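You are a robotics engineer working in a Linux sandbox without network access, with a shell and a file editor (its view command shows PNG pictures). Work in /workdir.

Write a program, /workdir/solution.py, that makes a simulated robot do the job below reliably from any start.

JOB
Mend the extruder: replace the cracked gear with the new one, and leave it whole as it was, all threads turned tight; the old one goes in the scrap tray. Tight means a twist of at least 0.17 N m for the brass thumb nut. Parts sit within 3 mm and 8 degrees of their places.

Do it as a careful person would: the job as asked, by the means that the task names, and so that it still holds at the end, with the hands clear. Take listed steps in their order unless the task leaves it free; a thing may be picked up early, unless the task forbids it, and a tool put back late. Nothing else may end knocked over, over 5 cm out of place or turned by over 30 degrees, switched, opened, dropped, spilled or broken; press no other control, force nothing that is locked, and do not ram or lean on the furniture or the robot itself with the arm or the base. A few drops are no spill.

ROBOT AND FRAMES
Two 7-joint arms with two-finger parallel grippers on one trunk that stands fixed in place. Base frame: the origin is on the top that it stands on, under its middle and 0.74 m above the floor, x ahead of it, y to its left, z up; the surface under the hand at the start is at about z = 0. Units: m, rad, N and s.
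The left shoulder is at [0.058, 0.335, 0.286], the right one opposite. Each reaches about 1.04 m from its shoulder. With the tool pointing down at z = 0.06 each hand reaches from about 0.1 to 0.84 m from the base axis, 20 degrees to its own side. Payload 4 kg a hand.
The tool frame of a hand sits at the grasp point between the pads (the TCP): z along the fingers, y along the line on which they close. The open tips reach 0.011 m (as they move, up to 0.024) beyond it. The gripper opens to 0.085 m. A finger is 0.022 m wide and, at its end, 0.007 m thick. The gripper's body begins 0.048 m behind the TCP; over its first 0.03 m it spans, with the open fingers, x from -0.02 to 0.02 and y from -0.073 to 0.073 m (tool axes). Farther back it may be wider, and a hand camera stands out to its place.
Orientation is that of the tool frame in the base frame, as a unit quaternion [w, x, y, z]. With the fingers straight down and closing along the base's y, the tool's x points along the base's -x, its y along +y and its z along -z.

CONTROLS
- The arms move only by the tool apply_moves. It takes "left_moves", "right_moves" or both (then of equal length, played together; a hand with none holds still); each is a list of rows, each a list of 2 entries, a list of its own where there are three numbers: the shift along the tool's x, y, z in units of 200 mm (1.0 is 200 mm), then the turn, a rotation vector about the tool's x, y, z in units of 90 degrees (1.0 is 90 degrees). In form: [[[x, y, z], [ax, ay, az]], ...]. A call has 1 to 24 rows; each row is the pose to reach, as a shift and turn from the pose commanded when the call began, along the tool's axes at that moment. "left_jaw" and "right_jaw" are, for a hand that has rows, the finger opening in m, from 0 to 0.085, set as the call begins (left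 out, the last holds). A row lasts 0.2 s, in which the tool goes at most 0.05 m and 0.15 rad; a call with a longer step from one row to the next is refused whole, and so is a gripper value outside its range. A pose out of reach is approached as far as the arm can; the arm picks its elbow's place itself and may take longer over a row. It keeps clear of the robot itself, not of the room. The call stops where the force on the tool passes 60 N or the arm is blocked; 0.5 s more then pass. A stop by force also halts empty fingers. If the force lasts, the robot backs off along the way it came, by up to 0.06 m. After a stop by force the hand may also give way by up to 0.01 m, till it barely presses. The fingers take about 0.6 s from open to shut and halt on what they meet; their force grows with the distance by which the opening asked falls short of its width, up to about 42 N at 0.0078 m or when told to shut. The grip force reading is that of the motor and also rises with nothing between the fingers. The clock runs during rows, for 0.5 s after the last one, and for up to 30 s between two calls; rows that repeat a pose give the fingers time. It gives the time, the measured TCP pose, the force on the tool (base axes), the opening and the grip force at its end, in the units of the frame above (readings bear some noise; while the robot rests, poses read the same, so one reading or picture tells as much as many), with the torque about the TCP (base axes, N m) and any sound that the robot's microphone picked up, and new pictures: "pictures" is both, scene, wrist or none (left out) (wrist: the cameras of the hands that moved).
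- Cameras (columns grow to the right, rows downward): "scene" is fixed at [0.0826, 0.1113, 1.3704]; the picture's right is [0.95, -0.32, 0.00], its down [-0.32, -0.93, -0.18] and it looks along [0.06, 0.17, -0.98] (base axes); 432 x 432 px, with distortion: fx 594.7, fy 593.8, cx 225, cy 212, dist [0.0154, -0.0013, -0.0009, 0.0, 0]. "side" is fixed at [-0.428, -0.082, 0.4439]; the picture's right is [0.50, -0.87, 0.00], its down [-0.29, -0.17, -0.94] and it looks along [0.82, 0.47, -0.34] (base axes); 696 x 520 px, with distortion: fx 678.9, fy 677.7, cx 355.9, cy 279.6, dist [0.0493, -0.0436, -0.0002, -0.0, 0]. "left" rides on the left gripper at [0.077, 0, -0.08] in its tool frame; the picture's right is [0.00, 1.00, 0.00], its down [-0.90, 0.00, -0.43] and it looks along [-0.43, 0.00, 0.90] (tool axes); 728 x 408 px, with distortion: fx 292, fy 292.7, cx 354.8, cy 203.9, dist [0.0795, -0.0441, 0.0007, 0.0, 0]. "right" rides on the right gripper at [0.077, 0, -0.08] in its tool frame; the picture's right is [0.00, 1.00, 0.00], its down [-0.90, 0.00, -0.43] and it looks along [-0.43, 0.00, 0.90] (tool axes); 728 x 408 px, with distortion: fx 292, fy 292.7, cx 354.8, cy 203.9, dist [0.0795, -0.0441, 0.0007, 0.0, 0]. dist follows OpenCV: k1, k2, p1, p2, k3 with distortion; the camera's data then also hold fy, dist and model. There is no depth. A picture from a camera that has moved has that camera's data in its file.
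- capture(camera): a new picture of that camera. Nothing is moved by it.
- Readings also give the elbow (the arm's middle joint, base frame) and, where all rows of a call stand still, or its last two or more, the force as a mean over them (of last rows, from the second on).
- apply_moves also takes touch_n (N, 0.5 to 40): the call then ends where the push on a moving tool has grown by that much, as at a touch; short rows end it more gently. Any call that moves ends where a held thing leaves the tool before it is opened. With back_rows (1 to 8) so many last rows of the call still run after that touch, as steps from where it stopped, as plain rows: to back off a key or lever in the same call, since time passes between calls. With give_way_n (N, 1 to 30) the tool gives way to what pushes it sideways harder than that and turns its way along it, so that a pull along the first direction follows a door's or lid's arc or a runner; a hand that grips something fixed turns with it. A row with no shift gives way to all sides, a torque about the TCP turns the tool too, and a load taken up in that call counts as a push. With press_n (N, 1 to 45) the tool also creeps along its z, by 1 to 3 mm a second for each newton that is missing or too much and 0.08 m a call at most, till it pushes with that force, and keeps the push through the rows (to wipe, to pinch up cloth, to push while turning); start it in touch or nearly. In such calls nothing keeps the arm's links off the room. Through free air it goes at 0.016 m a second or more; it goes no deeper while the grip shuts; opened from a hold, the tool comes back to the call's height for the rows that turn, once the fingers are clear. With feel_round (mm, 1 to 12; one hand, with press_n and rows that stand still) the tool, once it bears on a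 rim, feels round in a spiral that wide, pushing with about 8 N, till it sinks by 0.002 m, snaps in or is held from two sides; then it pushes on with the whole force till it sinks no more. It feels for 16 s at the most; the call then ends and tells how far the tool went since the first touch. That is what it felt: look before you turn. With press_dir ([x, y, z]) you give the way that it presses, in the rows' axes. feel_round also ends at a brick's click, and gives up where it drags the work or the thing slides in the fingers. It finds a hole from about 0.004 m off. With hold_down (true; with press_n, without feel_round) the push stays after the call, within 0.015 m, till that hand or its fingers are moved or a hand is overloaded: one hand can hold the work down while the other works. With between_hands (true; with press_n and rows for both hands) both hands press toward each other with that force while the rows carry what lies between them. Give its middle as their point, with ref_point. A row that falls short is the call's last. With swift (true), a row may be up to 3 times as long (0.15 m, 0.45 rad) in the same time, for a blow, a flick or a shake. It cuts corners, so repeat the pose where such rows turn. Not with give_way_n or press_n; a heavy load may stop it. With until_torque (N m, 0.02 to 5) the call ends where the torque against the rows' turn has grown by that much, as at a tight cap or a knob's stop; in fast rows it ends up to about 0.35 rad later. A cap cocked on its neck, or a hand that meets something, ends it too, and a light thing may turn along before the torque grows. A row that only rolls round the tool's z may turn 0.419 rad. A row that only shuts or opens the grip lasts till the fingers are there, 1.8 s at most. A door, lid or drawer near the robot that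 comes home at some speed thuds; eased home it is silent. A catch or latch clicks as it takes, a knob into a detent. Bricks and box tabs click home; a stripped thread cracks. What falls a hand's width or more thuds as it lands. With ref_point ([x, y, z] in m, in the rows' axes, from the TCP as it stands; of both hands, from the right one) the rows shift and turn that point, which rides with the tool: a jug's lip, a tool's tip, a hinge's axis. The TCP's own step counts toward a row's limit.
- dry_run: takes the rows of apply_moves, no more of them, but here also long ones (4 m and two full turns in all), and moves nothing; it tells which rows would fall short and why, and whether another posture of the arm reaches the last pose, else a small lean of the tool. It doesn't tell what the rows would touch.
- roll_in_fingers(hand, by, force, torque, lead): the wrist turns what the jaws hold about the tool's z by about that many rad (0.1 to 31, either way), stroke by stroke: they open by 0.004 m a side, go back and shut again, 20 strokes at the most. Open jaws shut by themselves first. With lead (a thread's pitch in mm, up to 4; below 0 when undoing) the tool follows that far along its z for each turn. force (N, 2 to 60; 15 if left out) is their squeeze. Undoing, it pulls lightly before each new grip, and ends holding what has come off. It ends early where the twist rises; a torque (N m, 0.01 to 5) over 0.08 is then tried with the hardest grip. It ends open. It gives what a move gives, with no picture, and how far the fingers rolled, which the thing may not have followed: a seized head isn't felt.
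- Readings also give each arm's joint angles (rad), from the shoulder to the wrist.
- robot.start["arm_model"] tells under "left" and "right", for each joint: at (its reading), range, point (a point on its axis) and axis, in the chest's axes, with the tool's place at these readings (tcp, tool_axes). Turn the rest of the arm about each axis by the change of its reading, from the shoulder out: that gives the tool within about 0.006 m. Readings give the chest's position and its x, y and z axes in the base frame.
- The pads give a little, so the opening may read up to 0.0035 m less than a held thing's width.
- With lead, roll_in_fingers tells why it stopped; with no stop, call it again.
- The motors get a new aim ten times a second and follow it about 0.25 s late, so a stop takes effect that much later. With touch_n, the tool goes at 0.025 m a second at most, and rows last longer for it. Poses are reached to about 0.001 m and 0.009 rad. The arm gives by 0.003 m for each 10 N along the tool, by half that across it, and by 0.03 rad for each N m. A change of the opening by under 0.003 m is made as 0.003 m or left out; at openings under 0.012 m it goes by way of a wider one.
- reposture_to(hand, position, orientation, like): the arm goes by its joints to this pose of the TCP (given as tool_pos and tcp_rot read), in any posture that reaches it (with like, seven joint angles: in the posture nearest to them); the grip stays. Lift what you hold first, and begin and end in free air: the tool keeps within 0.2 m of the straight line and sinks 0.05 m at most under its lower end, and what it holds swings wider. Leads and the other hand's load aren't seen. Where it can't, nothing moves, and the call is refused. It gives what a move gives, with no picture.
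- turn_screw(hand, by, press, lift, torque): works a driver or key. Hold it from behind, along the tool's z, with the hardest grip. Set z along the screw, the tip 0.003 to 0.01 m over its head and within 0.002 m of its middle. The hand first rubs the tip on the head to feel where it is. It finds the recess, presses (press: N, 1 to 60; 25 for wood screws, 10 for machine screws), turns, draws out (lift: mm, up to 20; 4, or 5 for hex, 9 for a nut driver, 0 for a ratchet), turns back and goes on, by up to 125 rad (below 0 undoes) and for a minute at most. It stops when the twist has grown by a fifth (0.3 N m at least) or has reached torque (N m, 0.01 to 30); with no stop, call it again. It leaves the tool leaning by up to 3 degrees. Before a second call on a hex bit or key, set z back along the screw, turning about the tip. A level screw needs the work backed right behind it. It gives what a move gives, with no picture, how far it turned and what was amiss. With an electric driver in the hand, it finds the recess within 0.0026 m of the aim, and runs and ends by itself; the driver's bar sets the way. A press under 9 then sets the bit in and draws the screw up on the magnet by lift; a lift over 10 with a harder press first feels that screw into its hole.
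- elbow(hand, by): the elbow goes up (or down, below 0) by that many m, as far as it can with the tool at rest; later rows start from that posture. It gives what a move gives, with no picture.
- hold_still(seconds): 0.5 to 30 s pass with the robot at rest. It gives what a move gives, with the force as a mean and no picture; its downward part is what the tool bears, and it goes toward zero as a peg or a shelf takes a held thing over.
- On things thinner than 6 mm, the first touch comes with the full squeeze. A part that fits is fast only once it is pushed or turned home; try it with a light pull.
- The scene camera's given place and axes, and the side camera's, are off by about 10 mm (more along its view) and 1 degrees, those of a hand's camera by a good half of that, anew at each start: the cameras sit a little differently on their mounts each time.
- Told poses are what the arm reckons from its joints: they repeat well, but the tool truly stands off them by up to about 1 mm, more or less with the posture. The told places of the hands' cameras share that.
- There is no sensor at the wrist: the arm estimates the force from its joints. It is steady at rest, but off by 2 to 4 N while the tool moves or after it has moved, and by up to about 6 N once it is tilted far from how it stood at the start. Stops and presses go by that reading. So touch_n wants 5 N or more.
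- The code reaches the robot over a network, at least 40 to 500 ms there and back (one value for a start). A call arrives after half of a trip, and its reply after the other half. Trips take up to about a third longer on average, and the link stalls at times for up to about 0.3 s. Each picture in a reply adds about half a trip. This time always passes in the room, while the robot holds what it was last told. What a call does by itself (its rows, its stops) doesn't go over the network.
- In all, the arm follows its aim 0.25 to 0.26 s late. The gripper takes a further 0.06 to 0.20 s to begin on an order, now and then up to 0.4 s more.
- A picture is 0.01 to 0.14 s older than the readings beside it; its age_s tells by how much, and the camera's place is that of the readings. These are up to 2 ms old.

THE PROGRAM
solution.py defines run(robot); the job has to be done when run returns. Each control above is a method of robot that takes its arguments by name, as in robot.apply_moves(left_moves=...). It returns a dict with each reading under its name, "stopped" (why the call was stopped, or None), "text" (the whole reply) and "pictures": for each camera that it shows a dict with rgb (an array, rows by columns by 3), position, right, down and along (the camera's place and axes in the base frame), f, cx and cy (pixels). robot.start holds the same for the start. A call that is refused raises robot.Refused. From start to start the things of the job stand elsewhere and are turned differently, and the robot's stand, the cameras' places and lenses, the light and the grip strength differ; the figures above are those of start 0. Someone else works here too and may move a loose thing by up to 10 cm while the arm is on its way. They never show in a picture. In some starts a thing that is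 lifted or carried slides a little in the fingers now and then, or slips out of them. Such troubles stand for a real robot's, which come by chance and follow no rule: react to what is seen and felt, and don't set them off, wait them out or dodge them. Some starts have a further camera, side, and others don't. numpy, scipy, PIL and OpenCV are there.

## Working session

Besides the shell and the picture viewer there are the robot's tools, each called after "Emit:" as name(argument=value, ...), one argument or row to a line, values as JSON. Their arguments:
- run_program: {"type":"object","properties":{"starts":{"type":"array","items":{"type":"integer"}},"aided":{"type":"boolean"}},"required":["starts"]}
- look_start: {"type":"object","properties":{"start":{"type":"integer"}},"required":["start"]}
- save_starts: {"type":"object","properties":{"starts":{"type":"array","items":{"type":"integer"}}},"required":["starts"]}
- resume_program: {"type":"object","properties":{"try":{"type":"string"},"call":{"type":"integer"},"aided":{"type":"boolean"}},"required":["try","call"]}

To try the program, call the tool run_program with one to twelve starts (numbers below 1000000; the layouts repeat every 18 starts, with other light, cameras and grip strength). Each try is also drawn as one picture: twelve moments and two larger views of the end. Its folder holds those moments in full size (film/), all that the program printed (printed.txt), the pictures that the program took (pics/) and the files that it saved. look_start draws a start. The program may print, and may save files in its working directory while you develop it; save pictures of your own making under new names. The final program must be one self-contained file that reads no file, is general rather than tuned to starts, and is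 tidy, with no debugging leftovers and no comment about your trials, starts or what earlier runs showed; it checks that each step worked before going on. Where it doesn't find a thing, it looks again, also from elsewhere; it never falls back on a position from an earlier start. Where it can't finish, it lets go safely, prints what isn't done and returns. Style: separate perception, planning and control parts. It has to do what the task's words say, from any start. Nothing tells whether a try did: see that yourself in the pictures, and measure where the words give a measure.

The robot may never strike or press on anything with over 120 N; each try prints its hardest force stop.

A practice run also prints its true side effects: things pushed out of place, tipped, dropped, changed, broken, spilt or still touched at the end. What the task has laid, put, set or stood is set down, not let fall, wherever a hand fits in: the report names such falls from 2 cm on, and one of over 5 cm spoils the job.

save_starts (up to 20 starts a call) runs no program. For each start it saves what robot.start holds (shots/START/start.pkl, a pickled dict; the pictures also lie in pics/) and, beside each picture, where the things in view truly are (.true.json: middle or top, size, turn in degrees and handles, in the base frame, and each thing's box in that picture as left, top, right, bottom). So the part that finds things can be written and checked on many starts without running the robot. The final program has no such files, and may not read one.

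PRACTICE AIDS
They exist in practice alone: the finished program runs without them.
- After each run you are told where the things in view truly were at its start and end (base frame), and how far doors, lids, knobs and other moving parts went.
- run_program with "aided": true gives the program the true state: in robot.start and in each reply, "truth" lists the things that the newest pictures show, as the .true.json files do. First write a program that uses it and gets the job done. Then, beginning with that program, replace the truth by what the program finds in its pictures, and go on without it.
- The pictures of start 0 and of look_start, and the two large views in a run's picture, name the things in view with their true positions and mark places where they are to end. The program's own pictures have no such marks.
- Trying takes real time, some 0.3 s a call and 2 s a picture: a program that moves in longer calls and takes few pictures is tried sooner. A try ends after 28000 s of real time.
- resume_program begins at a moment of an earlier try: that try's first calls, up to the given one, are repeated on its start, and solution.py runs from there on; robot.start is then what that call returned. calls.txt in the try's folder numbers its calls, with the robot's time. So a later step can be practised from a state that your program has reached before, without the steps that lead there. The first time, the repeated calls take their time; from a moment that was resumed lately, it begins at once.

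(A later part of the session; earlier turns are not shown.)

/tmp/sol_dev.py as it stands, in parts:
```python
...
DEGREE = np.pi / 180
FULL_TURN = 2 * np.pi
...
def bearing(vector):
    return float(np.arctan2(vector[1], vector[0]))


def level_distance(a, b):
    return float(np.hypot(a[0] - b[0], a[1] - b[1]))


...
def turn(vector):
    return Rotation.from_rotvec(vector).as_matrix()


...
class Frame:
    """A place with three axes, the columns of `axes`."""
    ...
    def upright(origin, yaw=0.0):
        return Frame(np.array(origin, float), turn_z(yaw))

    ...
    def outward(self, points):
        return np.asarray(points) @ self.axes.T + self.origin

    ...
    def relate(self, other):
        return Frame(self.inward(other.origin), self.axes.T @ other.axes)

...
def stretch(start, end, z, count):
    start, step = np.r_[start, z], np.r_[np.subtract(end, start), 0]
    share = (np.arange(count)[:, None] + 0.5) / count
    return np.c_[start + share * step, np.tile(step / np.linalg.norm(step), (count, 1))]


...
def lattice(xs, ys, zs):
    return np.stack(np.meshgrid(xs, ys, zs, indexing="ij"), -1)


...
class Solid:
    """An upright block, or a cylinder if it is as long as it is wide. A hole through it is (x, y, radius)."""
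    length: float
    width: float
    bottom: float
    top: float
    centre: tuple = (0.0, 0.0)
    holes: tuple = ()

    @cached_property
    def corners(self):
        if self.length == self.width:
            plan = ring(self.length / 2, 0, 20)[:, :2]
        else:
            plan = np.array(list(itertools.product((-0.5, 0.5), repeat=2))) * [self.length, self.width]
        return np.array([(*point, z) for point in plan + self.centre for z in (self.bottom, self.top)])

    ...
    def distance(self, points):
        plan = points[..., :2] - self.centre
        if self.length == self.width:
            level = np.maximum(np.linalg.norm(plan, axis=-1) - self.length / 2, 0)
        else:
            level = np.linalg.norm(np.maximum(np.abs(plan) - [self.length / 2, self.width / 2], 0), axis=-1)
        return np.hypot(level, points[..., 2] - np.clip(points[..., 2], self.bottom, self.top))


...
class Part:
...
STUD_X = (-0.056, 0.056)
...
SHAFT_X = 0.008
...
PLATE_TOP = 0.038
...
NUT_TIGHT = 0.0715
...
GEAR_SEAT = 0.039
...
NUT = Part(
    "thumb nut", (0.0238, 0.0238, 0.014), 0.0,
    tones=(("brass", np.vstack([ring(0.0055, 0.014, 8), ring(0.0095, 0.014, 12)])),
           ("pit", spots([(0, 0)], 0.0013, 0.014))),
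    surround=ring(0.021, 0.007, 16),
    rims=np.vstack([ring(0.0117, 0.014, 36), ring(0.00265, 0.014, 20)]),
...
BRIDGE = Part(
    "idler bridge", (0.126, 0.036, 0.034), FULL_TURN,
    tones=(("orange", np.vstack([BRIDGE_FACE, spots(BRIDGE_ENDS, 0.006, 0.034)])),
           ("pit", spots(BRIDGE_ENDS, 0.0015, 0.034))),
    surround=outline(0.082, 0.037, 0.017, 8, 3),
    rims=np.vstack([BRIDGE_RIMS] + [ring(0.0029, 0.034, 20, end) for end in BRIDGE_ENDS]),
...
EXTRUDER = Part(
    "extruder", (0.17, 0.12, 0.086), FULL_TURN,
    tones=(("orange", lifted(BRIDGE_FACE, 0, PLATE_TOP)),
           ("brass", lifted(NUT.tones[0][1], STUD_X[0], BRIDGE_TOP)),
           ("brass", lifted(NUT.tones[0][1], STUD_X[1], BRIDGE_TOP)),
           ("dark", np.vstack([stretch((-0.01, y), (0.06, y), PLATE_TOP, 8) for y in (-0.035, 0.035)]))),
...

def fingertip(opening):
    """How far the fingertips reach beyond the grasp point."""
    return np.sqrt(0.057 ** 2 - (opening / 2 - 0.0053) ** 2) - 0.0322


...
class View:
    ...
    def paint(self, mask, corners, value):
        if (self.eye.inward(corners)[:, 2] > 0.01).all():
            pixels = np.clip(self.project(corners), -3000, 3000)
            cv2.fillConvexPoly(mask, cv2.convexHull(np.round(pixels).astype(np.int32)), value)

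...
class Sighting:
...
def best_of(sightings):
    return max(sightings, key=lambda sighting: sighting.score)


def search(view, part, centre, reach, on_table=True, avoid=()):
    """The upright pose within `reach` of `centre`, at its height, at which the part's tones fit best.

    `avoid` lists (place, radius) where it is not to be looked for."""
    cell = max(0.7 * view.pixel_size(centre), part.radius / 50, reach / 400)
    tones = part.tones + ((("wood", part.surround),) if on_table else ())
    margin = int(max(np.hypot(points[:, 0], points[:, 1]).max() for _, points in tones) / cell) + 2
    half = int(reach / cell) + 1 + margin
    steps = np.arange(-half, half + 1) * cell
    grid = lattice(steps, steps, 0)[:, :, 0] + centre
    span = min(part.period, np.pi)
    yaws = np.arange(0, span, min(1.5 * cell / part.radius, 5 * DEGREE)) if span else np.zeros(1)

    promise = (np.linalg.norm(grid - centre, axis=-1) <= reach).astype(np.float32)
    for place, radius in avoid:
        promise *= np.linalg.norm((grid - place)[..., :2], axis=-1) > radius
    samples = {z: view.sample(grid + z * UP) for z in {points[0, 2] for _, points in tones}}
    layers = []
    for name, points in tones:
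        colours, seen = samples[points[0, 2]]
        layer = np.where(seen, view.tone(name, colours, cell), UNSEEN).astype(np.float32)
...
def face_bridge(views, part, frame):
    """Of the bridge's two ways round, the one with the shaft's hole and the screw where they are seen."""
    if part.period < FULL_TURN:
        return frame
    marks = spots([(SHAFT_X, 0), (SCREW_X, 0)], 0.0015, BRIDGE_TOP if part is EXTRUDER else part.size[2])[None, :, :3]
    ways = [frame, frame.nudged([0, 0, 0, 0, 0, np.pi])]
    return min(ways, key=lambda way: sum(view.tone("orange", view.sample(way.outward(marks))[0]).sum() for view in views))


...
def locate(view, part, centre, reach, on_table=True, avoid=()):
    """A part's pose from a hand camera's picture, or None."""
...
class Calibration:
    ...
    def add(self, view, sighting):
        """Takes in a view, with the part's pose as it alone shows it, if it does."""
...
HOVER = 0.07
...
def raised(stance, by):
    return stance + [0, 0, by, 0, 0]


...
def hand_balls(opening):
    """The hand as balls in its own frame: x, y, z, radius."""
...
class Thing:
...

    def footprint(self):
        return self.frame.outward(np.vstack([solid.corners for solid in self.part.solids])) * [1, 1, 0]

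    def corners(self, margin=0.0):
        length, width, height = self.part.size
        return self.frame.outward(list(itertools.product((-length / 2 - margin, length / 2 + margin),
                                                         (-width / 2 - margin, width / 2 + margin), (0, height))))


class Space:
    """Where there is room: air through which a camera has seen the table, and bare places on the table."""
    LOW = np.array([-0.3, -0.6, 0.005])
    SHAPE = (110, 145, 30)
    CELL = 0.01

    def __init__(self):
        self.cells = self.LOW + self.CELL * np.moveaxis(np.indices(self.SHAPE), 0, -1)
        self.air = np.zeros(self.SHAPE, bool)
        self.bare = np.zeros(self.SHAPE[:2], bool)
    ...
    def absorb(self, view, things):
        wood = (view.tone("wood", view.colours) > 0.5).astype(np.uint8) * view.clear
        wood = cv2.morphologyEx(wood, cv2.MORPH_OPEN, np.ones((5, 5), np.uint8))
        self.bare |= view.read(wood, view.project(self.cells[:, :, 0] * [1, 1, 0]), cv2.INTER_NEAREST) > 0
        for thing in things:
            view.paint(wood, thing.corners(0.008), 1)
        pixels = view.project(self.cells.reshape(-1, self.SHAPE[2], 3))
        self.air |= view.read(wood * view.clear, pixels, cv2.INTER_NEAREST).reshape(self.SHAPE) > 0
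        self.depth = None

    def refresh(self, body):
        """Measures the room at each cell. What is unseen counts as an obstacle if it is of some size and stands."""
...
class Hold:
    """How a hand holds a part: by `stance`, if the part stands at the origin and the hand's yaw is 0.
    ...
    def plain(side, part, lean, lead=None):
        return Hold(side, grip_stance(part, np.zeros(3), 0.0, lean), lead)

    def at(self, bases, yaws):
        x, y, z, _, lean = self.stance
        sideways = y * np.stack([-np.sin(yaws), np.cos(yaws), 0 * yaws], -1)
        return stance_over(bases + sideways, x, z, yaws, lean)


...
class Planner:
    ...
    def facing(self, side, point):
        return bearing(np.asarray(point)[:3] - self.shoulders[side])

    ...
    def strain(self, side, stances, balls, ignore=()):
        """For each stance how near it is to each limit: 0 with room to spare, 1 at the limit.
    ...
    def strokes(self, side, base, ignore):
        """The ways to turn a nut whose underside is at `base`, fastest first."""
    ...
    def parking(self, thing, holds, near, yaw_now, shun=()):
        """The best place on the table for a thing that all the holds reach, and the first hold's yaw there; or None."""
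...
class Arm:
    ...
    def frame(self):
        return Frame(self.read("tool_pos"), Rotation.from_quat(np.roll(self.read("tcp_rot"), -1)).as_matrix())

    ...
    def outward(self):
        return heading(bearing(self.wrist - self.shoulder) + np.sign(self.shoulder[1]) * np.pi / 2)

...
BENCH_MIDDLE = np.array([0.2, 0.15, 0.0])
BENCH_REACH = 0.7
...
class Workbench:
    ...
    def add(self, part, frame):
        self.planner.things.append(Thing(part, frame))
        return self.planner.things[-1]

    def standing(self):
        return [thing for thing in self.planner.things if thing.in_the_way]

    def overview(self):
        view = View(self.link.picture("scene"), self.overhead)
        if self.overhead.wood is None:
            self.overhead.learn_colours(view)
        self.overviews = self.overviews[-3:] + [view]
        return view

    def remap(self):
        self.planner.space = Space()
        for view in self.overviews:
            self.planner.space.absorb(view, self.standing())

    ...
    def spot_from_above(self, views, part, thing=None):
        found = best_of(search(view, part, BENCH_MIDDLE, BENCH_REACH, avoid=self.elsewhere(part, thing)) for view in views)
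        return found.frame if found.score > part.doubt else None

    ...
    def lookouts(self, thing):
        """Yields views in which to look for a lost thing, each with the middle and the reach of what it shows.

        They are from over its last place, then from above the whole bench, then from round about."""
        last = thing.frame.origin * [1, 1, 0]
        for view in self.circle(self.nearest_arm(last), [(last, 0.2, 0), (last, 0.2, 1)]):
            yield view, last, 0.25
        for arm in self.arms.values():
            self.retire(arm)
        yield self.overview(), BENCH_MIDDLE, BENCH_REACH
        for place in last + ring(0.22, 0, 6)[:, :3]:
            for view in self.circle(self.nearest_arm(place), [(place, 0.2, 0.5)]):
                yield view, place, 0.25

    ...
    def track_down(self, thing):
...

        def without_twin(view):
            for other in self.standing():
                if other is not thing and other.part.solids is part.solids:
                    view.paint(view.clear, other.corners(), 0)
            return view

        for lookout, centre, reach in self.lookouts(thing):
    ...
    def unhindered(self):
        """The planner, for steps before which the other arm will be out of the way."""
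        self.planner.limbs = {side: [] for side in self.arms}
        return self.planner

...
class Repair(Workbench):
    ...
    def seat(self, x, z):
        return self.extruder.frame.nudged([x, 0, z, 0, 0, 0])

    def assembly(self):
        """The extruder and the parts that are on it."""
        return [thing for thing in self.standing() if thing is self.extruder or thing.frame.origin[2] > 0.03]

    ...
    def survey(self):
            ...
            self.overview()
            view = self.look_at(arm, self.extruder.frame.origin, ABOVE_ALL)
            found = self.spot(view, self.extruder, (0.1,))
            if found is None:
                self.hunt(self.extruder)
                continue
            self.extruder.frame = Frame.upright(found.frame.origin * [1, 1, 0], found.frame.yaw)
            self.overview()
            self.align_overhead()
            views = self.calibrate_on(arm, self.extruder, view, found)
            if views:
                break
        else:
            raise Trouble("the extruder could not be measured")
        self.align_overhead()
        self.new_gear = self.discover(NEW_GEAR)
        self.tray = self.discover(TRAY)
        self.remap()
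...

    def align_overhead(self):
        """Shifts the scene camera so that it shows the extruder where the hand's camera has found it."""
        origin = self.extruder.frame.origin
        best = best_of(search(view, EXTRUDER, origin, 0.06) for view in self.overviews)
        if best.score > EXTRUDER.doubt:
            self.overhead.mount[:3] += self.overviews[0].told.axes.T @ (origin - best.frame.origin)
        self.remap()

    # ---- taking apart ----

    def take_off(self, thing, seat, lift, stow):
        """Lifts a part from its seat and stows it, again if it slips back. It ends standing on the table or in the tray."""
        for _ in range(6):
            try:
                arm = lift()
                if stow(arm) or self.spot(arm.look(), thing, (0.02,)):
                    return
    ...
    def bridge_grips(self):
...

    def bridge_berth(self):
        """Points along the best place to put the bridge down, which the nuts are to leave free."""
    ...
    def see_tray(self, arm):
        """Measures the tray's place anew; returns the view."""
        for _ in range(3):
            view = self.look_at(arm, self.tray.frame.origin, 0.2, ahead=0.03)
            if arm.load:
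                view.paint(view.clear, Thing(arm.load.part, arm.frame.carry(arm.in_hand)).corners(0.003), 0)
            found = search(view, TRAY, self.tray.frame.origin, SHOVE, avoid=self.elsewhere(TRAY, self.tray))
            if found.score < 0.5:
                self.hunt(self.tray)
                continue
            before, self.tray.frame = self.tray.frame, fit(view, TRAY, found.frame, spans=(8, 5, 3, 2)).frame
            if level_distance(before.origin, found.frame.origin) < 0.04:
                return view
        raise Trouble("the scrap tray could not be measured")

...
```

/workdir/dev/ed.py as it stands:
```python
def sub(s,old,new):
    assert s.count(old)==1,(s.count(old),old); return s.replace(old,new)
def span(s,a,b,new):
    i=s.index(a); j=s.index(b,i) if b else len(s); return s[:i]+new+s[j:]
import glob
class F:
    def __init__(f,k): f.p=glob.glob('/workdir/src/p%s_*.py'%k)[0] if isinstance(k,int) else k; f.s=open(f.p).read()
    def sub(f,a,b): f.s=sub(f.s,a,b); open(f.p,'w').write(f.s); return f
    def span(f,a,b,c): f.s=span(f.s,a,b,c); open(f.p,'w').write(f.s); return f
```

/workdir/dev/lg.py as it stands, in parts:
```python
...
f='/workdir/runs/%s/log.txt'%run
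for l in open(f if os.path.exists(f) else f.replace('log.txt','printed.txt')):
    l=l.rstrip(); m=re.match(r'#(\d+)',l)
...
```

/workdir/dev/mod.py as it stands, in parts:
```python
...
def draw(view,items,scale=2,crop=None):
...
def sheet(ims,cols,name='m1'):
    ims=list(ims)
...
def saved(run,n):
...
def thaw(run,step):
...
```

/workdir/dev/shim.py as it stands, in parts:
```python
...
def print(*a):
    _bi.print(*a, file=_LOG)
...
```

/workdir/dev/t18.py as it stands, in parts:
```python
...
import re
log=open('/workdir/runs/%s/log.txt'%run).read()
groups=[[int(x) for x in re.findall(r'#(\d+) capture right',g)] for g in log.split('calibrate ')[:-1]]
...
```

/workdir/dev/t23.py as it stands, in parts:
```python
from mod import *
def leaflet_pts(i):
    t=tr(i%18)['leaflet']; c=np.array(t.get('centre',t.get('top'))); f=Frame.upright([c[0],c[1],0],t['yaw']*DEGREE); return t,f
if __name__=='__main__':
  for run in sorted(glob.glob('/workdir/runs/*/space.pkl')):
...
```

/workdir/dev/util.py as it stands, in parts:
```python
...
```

View /workdir/pics/m1.png

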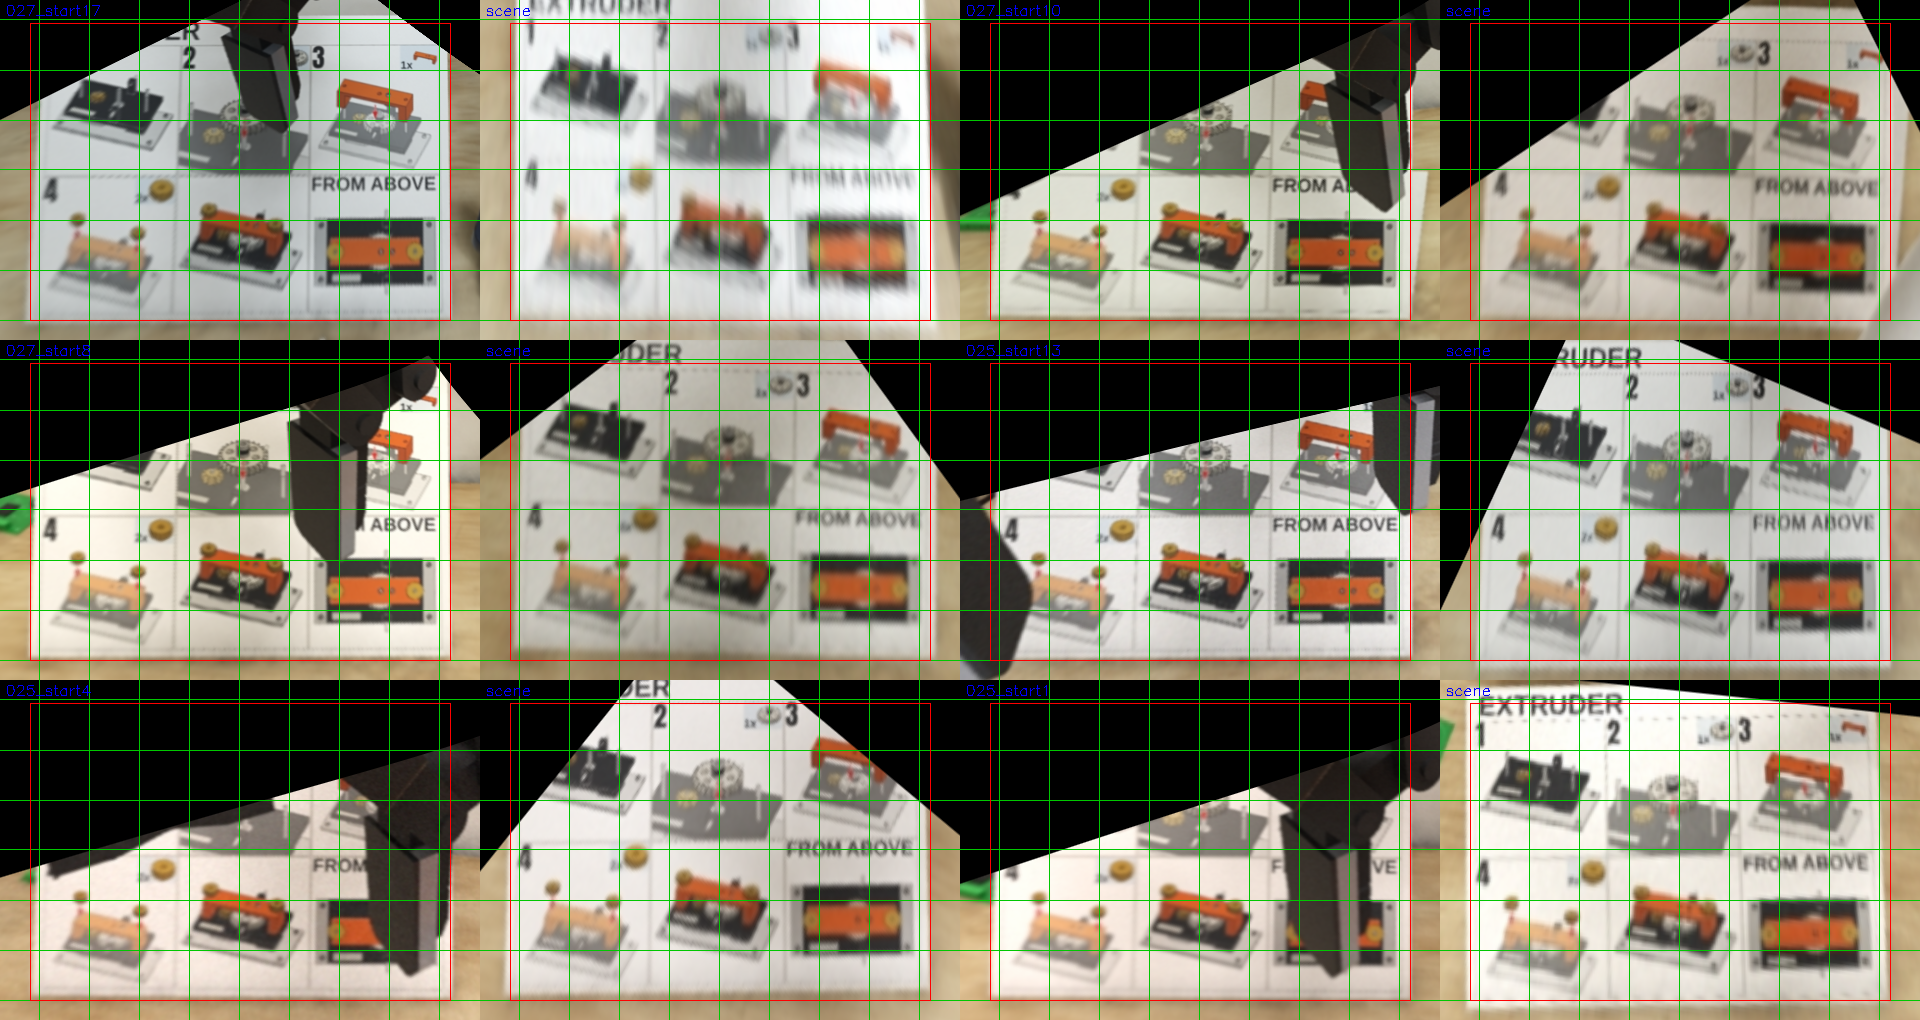

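```bash
cd /workdir && python - <<'E'
import sys; sys.path.insert(0,'dev')
from ed import *
F(1).sub('''    """An upright block, or a cylinder if it is as long as it is wide. A hole through it is (x, y, radius)."""''','''    """A block, or a cylinder if it is as long as it is wide."""''').sub('''    holes: tuple = ()
''','''    holes: tuple = ()   # each as x, y, radius
    slant: float = 0.0  # how far it leans toward y for its height
''').sub('''        return np.array([(*point, z) for point in plan + self.centre for z in (self.bottom, self.top)])''','''        return np.array([(x, y + self.slant * z, z) for x, y in plan + self.centre for z in (self.bottom, self.top)])''').sub('''        plan = points[..., :2] - self.centre
''','''        height = np.clip(points[..., 2], self.bottom, self.top)
        plan = points[..., :2] - self.centre
        plan[..., 1] -= self.slant * height
''').sub('points[..., 2] - np.clip(points[..., 2], self.bottom, self.top))','points[..., 2] - height)')
F(2).sub('''def fingertip''','''def on_leaflet(start, end, count):
    """A line on the leaflet's leaning face, given by places along and up it."""
    face = Frame(np.array([0, -0.0975, 0]), turn([63 * DEGREE, 0, 0]))
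    line = stretch(start, end, 0, count)
    return np.c_[face.outward(line[:, :3]), line[:, 3:] @ face.axes.T]


LEAFLET = Part(
    "leaflet", (0.42, 0.193, 0.265), FULL_TURN,
    tones=(("orange", on_leaflet((0.1, 0.068), (0.17, 0.068), 8)), ("orange", on_leaflet((-0.025, 0.095), (0.035, 0.095), 6)),
           ("grey", on_leaflet((-0.21, 0.012), (0.21, 0.012), 30)), ("grey", on_leaflet((-0.21, 0.122), (0.21, 0.122), 30))),
    surround=stretch((-0.21, -0.108), (0.21, -0.108), 0, 20),
    rims=np.vstack([on_leaflet((-0.21, up), (0.21, up), 30) for up in (0, 0.297)]
                   + [on_leaflet((x, 0), (x, 0.297), 20) for x in (-0.21, 0.21)]
                   + [on_leaflet((0.08, up), (0.19, up), 10) for up in (0.035, 0.101)]
                   + [on_leaflet((x, 0.04), (x, 0.096), 8) for x in (0.075, 0.197)]),
    solids=(Solid(0.42, 0.193, 0, 0.003), Solid(0.44, 0.03, 0, 0.275, (0, -0.0965), slant=0.51)),
    colour="grey", doubt=0.2)


def fingertip''')
F(3).sub('''    span = min(part.period, np.pi)
    yaws = np.arange(0, span, min(1.5 * cell / part.radius, 5 * DEGREE)) if span else np.zeros(1)
''','''    yaws = np.arange(0, part.period or 1e-9, min(1.5 * cell / part.radius, 5 * DEGREE))
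''').sub('''    if part.period < FULL_TURN:
        return frame
    marks''','''    if part not in (BRIDGE, EXTRUDER):
        return frame
    marks''')
E
cat > dev/t26.py <<'E'
from mod import *
from t23 import leaflet_pts
import os
done=set()
for p in sorted(glob.glob('/workdir/runs/*/state1.gz'),reverse=True):
    run=p.split('/')[3]; i=int(run.split('start')[1])
    if i in done: continue
    try: R=thaw(run,1)
    except Exception as e: print(run,e); continue
    done.add(i)
    f=leaflet_pts(i)[1] if i%18 not in (2,7) else None
    ns=sorted(int(os.path.basename(p)[1:-4]) for p in glob.glob('/workdir/runs/%s/v*.pkl'%run))
    v,d=saved(run,ns[0]); v.camera.mount=R.worker.camera.mount; v.camera.calibrated=True
    t=time.time(); a=search(R.overviews[-1],LEAFLET,BENCH_MIDDLE,BENCH_REACH); t=time.time()-t
    b=search(v,LEAFLET,a.frame.origin,0.04); c=locate(v,LEAFLET,a.frame.origin,0.04)
    def e(s):
        if s is None: return 'None'
        if f is None: return '%.2f %s %.0f'%(s.score,s.frame.origin[:2].round(3),s.frame.yaw/DEGREE)
        l=f.relate(s.frame); return '%.2f %s %.1f'%(s.score,(l.origin[:2]*1000).round(),l.yaw/DEGREE)
    print(run,'%.1fs'%t,e(a),'|',e(b),'|',e(c))
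E
cd dev && python t26.py
```

```text
027_start8 0.2s 0.98 [7. 5.] -1.8 | 0.86 [-3.  2.] 1.6 | 0.69 [-1.  4.] -0.1
027_start7 0.2s 0.06 [-0.184  0.021] 103 | 0.01 [-0.176  0.051] 146 | None
027_start17 0.2s 0.92 [2. 3.] -1.9 | 0.99 [-3.  0.] 1.6 | 0.64 [-2.  1.] 0.4
027_start10 0.2s 0.88 [3. 2.] -3.7 | 0.93 [ 5. -4.] -0.3 | 0.67 [-0.  3.] -0.6
025_start4 0.2s 0.99 [-7.  7.] 1.8 | 0.65 [-12.  -2.] -1.7 | 0.55 [-12.   5.] -0.5
025_start16 0.2s 0.97 [-5.  1.] -1.7 | 0.30 [19. -6.] -1.7 | None
025_start13 0.2s 0.91 [ 3. -1.] 0.6 | 0.69 [-0. -4.] 0.6 | 0.61 [-0.  3.] -0.1
025_start1 0.2s 0.97 [-10.  -2.] -0.5 | 0.33 [-8. -5.] -2.2 | None
024_start9 0.2s 1.00 [-8. -4.] 0.6 | 0.81 [-2. -4.] -1.1 | 0.69 [-1.  3.] 0.1
024_start3 0.2s 0.92 [-8. 12.] -0.3 | 0.85 [-1. -3.] -2.0 | 0.64 [0. 3.] -1.0
024_start25 0.2s 0.05 [0.178 0.54 ] -161 | 0.01 [0.161 0.574] -180 | None
024_start2 0.2s 0.06 [-0.207  0.178] 100 | 0.01 [-0.177  0.157] 122 | None
024_start11 0.2s 0.97 [-3. -2.] 0.3 | 0.75 [-1. -3.] 0.3 | 0.67 [-0.  3.] -0.4
018_start6 0.2s 0.03 [  32. -241.] -18.7 | 0.03 [   7. -263.] -5.0 | None
018_start14 0.2s 0.97 [-7.  3.] -1.4 | 0.87 [ 6. -5.] -1.4 | 0.73 [3. 4.] -1.0
018_start12 0.2s 0.97 [-11.  -0.] 1.6 | 0.71 [12. -4.] -0.1 | 0.69 [11.  3.] 0.0
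017_start5 0.2s 1.00 [-3.  1.] 0.2 | 0.94 [-3.  1.] 0.2 | 0.66 [-3.  1.] -0.4
```

```bash
cd /workdir/dev && python - <<'E'
from mod import *
from t23 import leaflet_pts
ims=[]
for run in ('018_start6','024_start2','027_start7'):
    R=thaw(run,1)
    for v in R.overviews[-3:]:
        ims.append(cv2.resize(draw(v,[(LEAFLET,leaflet_pts(6)[1])] if '6' in run[4:] else [],1),(432,432)))
sheet(ims,3)
E
```

```text
(no output)
```

View /workdir/pics/m1.png

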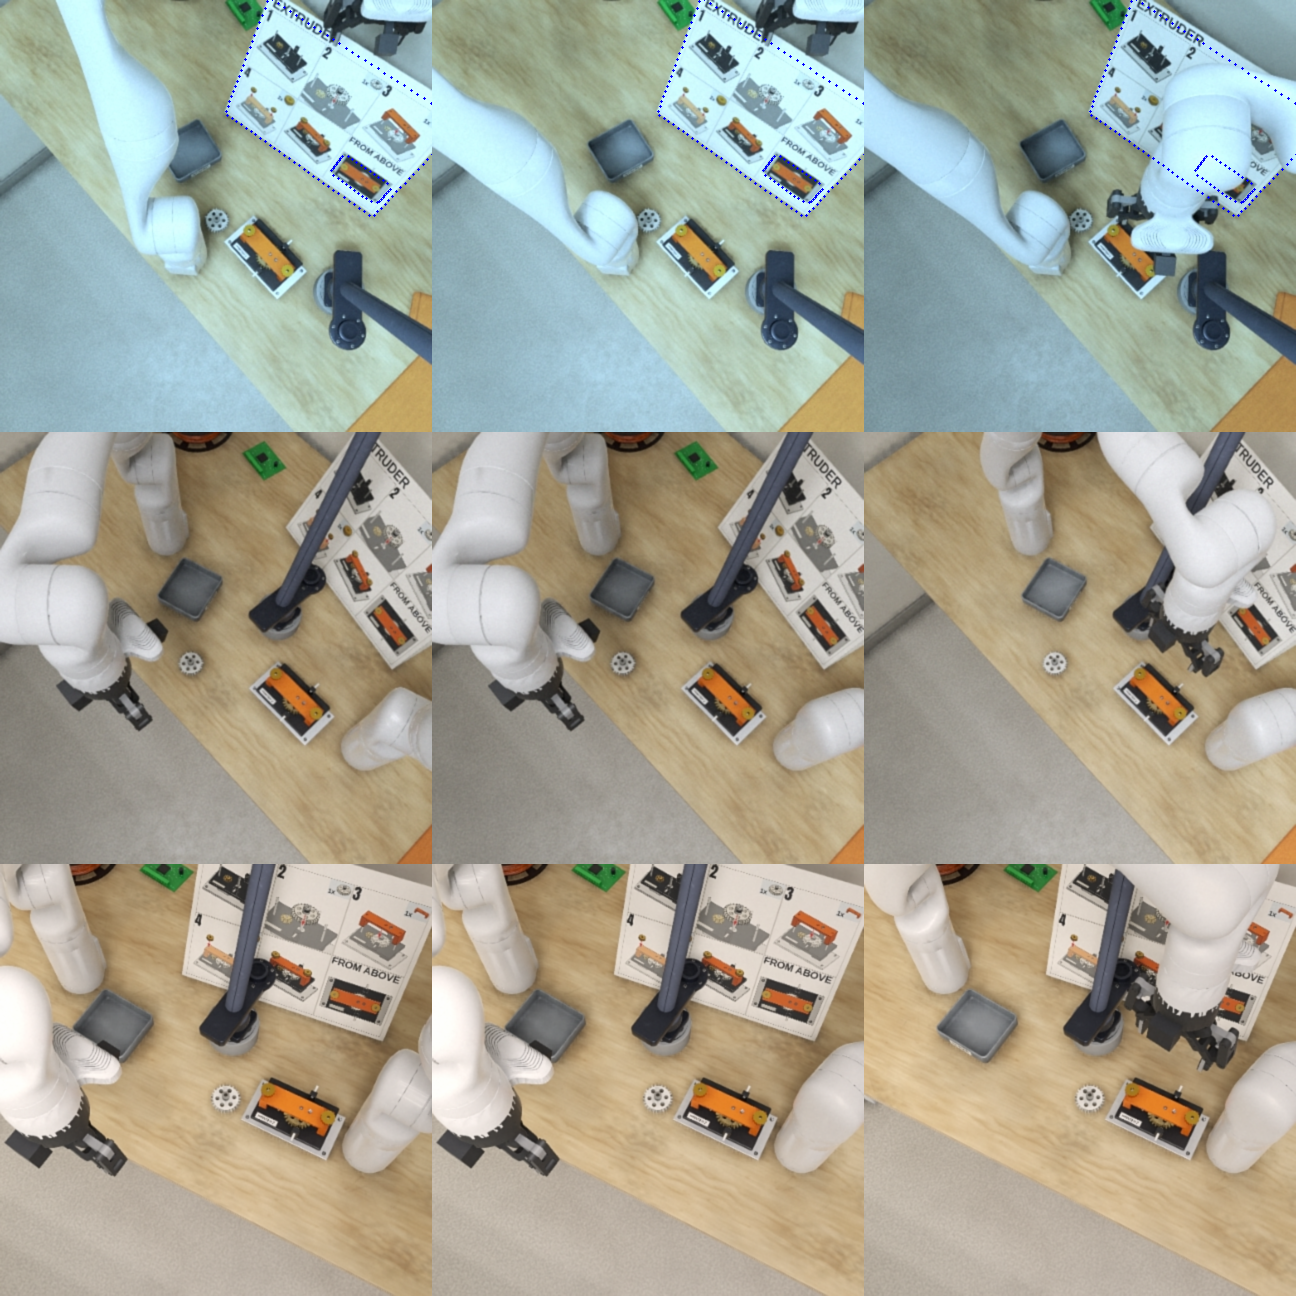

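```bash
cd /workdir && python - <<'E'
import sys; sys.path.insert(0,'dev')
from ed import *
F(2).sub('-0.0975, 0]','-0.0945, 0]')
F(4).sub('''    def footprint(self):
        return self.frame.outward(np.vstack([solid.corners for solid in self.part.solids])) * [1, 1, 0]

    def corners(self, margin=0.0):
        length, width, height = self.part.size
        return self.frame.outward(list(itertools.product((-length / 2 - margin, length / 2 + margin),
                                                         (-width / 2 - margin, width / 2 + margin), (0, height))))
''','''    def hull(self):
        return self.frame.outward(np.vstack([solid.corners for solid in self.part.solids]))

    def footprint(self):
        return self.hull() * [1, 1, 0]

    def box(self, margin):
        length, width, height = self.part.size
        return self.frame.outward(list(itertools.product((-length / 2 - margin, length / 2 + margin),
                                                         (-width / 2 - margin, width / 2 + margin), (0, height))))
''').sub('''        for thing in things:
            view.paint(wood, thing.corners(0.008), 1)
''','''        for thing in things:
            if thing.part is not LEAFLET:
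                view.paint(wood, thing.box(0.008), 1)
            elif view.hand is None:
                view.paint(wood, thing.hull(), 1)
''').sub('''    """Where there is room: air through which a camera has seen the table, and bare places on the table."""''','''    """Where there is room: air through which a camera has seen the table or a known thing, and bare places on the table."""''')
F(6).sub('''        def without_twin(view):
            for other in self.standing():
                if other is not thing and other.part.solids is part.solids:
                    view.paint(view.clear, other.corners(), 0)
            return view
''','''        def without_twin(view):
            for other in self.standing():
                if other is not thing and other.part.solids in (part.solids, LEAFLET.solids):
                    view.paint(view.clear, other.hull(), 0)
            return view
''')
F(7).sub('.corners(0.003), 0)','.box(0.003), 0)').sub('''            self.overview()
            self.align_overhead()
            views''','''            self.overview()
            self.map_surroundings()
            views''').sub('''        self.align_overhead()
        self.new_gear''','''        self.map_surroundings(views)
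        self.new_gear''').span('    def align_overhead','    # ---- taking apart','''    def map_surroundings(self, views=()):
        """Shifts the scene camera so that it shows the extruder where the hand's camera has found it, and maps the bench."""
        origin = self.extruder.frame.origin
        best = best_of(search(view, EXTRUDER, origin, 0.06) for view in self.overviews)
        if best.score > EXTRUDER.doubt:
            self.overhead.mount[:3] += self.overviews[0].told.axes.T @ (origin - best.frame.origin)
        self.planner.things = [self.extruder]
        frame = self.spot_from_above(self.overviews, LEAFLET)
        if frame:
            closer = [locate(view, LEAFLET, frame.origin, 0.03) for view in views]
            self.add(LEAFLET, best_of([Sighting(frame, 0.0), *filter(None, closer)]).frame)
        self.remap()

''')
E
cat > dev/t27.py <<'E'
from mod import *
from t23 import leaflet_pts
import os
def rebuilt(run):
    R=thaw(run,1)
    ns=sorted(int(os.path.basename(p)[1:-4]) for p in glob.glob('/workdir/runs/%s/v*.pkl'%run))
    n1=int([l for l in open('/workdir/runs/%s/%s'%(run,'log.txt' if os.path.exists('/workdir/runs/%s/log.txt'%run) else 'printed.txt')) if l.startswith('=== step 1')][0].split()[-1])
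    views=[]
    for n in ns:
        if n<=n1:
            v,d=saved(run,n); v.camera=R.worker.camera; views.append(v)
    old=R.planner.things
    R.map_surroundings(views[-7:]); R.planner.things+=[R.new_gear,R.tray]; R.remap()
    for v in views[-7:]: R.planner.space.absorb(v,R.standing())
    R.planner.things+=R.nuts+[R.bridge,R.old_gear]
    for t in R.planner.things: t.in_the_way=True
    for k,x in enumerate(STUD_X): R.nuts[k].frame=R.seat(x,NUT_TIGHT)
    R.bridge.frame=R.seat(0,PLATE_TOP); R.old_gear.frame=R.seat(SHAFT_X,GEAR_SEAT)
    return R
def runs():
    done={}
    for p in sorted(glob.glob('/workdir/runs/*/state1.gz'),reverse=True):
        run=p.split('/')[3]; done.setdefault(int(run.split('start')[1])%18,run)
    return [done[k] for k in sorted(done)]
def mapim(P,k=0):
    P.space.refresh(P.body)
    im=np.zeros(Space.SHAPE[:2]+(3,),np.uint8); im[P.space.depth[:,:,15]>0]=(120,120,120); im[P.space.bare]=(80,120,160); im[P.space.bare&(P.space.depth[:,:,15]>0.0)]=(120,170,220)
    im=cv2.resize(im[::-1,::-1],None,fx=3,fy=3,interpolation=cv2.INTER_NEAREST)
    for t in P.things:
        c=(t.footprint()-Space.LOW)/0.01; pts=np.c_[(Space.SHAPE[1]-c[:,1]-.5)*3,(Space.SHAPE[0]-c[:,0]-.5)*3].astype(np.int32)
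        cv2.polylines(im,[cv2.convexHull(pts)],True,(0,0,255) if t.part in (NUT,BRIDGE) else (255,0,0),1)
    return im
if __name__=='__main__':
  ims=[]
  for run in runs():
    i=int(run.split('start')[1])
    if len(sys.argv)>1 and str(i) not in sys.argv[1:]: continue
    t0=time.time(); R=rebuilt(run); P=R.unhindered(); out=[run]
    L=[t for t in P.things if t.part is LEAFLET]
    if L and i%18 not in (2,7): l=leaflet_pts(i)[1].relate(L[0].frame); out.append('leaf %s %.1f'%((l.origin[:2]*1000).round(),l.yaw/DEGREE))
    else: out.append('leaf %d'%len(L))
    for k in (0,1):
        berth=R.bridge_berth()
        s=P.strokes(R.worker.side,R.nuts[k].frame.origin,R.assembly())[0]; out.append('| lean %.0f w %.0f pace %.1f'%(s.lean/DEGREE,(s.high-s.low)/DEGREE,s.pace))
        f=P.parking(R.nuts[k],[Hold.plain(R.worker.side,NUT,s.lean)],R.extruder.frame.origin,(s.low+s.high)/2,berth)
        out.append('park %.2f'%level_distance(f[0].origin,R.nuts[k].frame.origin) if f else 'NOPARK')
        if f: R.nuts[k].frame=f[0]
    g=R.bridge_grips()[0]; b=R.bridge_berth(); out.append('| bridge lean %.0f cost %.1f berth %s'%(g.lean/DEGREE,g.cost,'%.2f'%level_distance(b[1],R.extruder.frame.origin) if b else None))
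    if b: R.bridge.frame=Frame.upright(b[1],bearing(b[2]-b[0]))
    print(*out,'%.0fs'%(time.time()-t0),flush=True); im=mapim(P); cv2.putText(im,run,(5,15),0,0.5,(0,255,0)); ims.append(im)
  sheet(ims,4)
E
cd dev && python t27.py
```

```text
025_start1 leaf [-1.  1.] -0.5 | lean 0 w 144 pace 2.0 park 0.12 | lean 0 w 196 pace 1.7 park 0.22 | bridge lean 0 cost 0.0 berth 0.17 5s
024_start2 leaf 1 | lean 0 w 196 pace 1.7 park 0.12 | lean 0 w 96 pace 2.5 park 0.12 | bridge lean 0 cost 0.0 berth 0.14 5s
024_start3 leaf [9. 4.] -2.0 | lean 0 w 152 pace 1.9 park 0.19 | lean 0 w 168 pace 1.9 park 0.18 | bridge lean 0 cost 0.0 berth 0.29 5s
025_start4 leaf [-1.  5.] -1.7 | lean 0 w 172 pace 1.8 park 0.13 | lean 0 w 196 pace 1.7 park 0.21 | bridge lean 0 cost 0.1 berth 0.16 5s
017_start5 leaf [-3. -2.] -0.4 | lean 0 w 196 pace 1.7 park 0.21 | lean 0 w 196 pace 1.7 park 0.19 | bridge lean 0 cost 0.1 berth None 4s
018_start6 leaf [-2.  1.] -0.5 | lean 0 w 160 pace 1.9 park 0.13 | lean 0 w 196 pace 1.7 park 0.11 | bridge lean 0 cost 0.0 berth 0.14 5s
027_start7 leaf 1 | lean 0 w 196 pace 1.7 park 0.13 | lean 15 w 68 pace 6.3 park 0.12 | bridge lean 0 cost 0.7 berth 0.15 5s
027_start8 leaf [0. 5.] -0.1 | lean 0 w 168 pace 1.9 park 0.16 | lean 0 w 196 pace 1.7 park 0.30 | bridge lean 0 cost 0.0 berth 0.14 5s
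024_start9 leaf [-0.  0.] 0.2 | lean 0 w 104 pace 2.4 park 0.10 | lean 0 w 196 pace 1.7 park 0.20 | bridge lean 0 cost 0.2 berth 0.14 5s
027_start10 leaf [-0.  0.] -0.7 | lean 0 w 184 pace 1.8 park 0.11 | lean 0 w 196 pace 1.7 park 0.22 | bridge lean 0 cost 0.1 berth 0.20 5s
024_start11 leaf [-1.  0.] -0.4 | lean 0 w 168 pace 1.9 park 0.16 | lean 5 w 100 pace 4.7 park 0.29 | bridge lean 0 cost 0.3 berth 0.14 5s
018_start12 leaf [-0.  0.] -0.0 | lean 0 w 120 pace 2.2 park 0.10 | lean 0 w 196 pace 1.7 park 0.20 | bridge lean 0 cost 0.1 berth 0.17 5s
025_start13 leaf [-0.  0.] -0.1 | lean 0 w 148 pace 2.0 park 0.09 | lean 0 w 196 pace 1.7 park 0.28 | bridge lean 0 cost 0.0 berth 0.17 5s
018_start14 leaf [3. 1.] -1.0 | lean 0 w 120 pace 2.2 park 0.13 | lean 0 w 136 pace 2.1 park 0.22 | bridge lean -10 cost 1.2 berth 0.14 5s
025_start16 leaf [ 3. -3.] -1.7 | lean 0 w 160 pace 1.9 park 0.13 | lean 0 w 196 pace 1.7 park 0.21 | bridge lean 0 cost 0.0 berth 0.14 5s
027_start17 leaf [-2. -2.] 0.3 | lean 0 w 196 pace 1.7 park 0.20 | lean 0 w 192 pace 1.7 park 0.48 | bridge lean 0 cost 0.0 berth 0.20 5s
```

View /workdir/pics/m1.png

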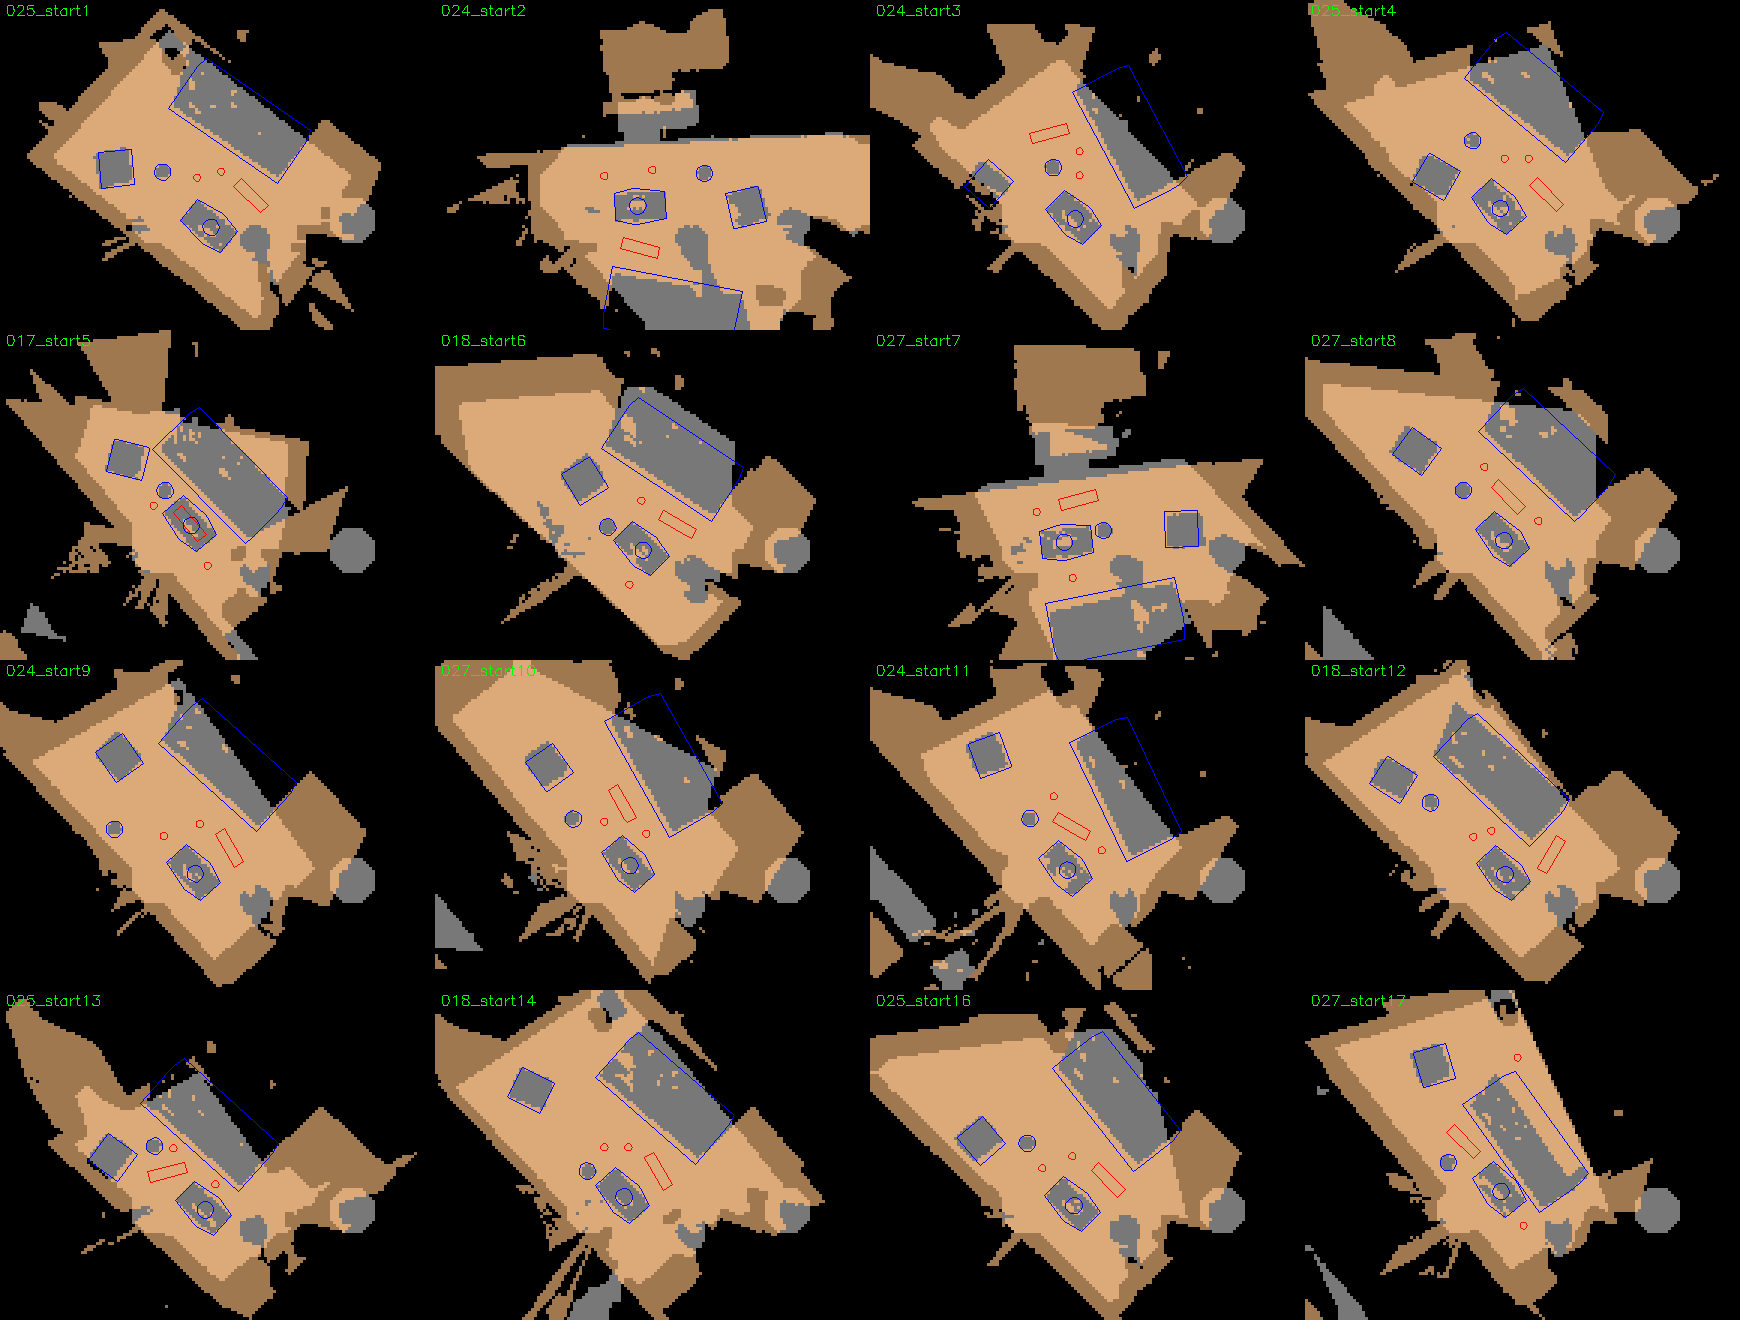

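```bash
cd /workdir/dev && python - <<'E'
from t27 import *
ims=[]
for run in ('017_start5','027_start17','025_start13'):
    R=rebuilt(run); P=R.unhindered(); print(R.bridge_berth())
    g=lattice(np.arange(0.6,-0.25,-0.01),np.arange(0.6,-0.25,-0.01),0)[:,:,0]; b=g.reshape(-1,3)
    room=P.room(R.nuts[0],b)-0.012
    h=Hold.plain('right',NUT,0.0); ok=np.flatnonzero(room>0.012)
    mid=np.array([[P.facing('right',p)] for p in b[ok]]); yaws=mid+np.arange(-165,166,15)*DEGREE
    st=h.at(b[ok][:,None],yaws); s=np.maximum(P.strain('right',st,hand_balls(.035),[R.nuts[0]]),P.strain('right',raised(st,HOVER),hand_balls(.035),[R.nuts[0]]))
    k=s.max(-1).argmin(1); s=s[np.arange(len(k)),k]
    im=np.zeros((len(b),3),np.uint8); cols=np.array([(0,0,255),(255,0,255),(0,255,255),(255,0,0),(128,128,128)])
    im[ok]=np.where(s.max(1)[:,None]>1,cols[s.argmax(1)],np.outer(255-150*s.max(1),[0,1,0])); ims.append(cv2.resize(im.reshape(*g.shape),None,fx=6,fy=6,interpolation=cv2.INTER_NEAREST))
sheet(ims,3)
E
```

```text
[]
[array([0.3251, 0.3518, 0.    ]), array([0.2897, 0.3164, 0.    ]), array([0.2543, 0.2811, 0.    ])]
[array([0.2124, 0.2433, 0.    ]), array([0.1874, 0.2866, 0.    ]), array([0.1624, 0.3299, 0.    ])]
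```

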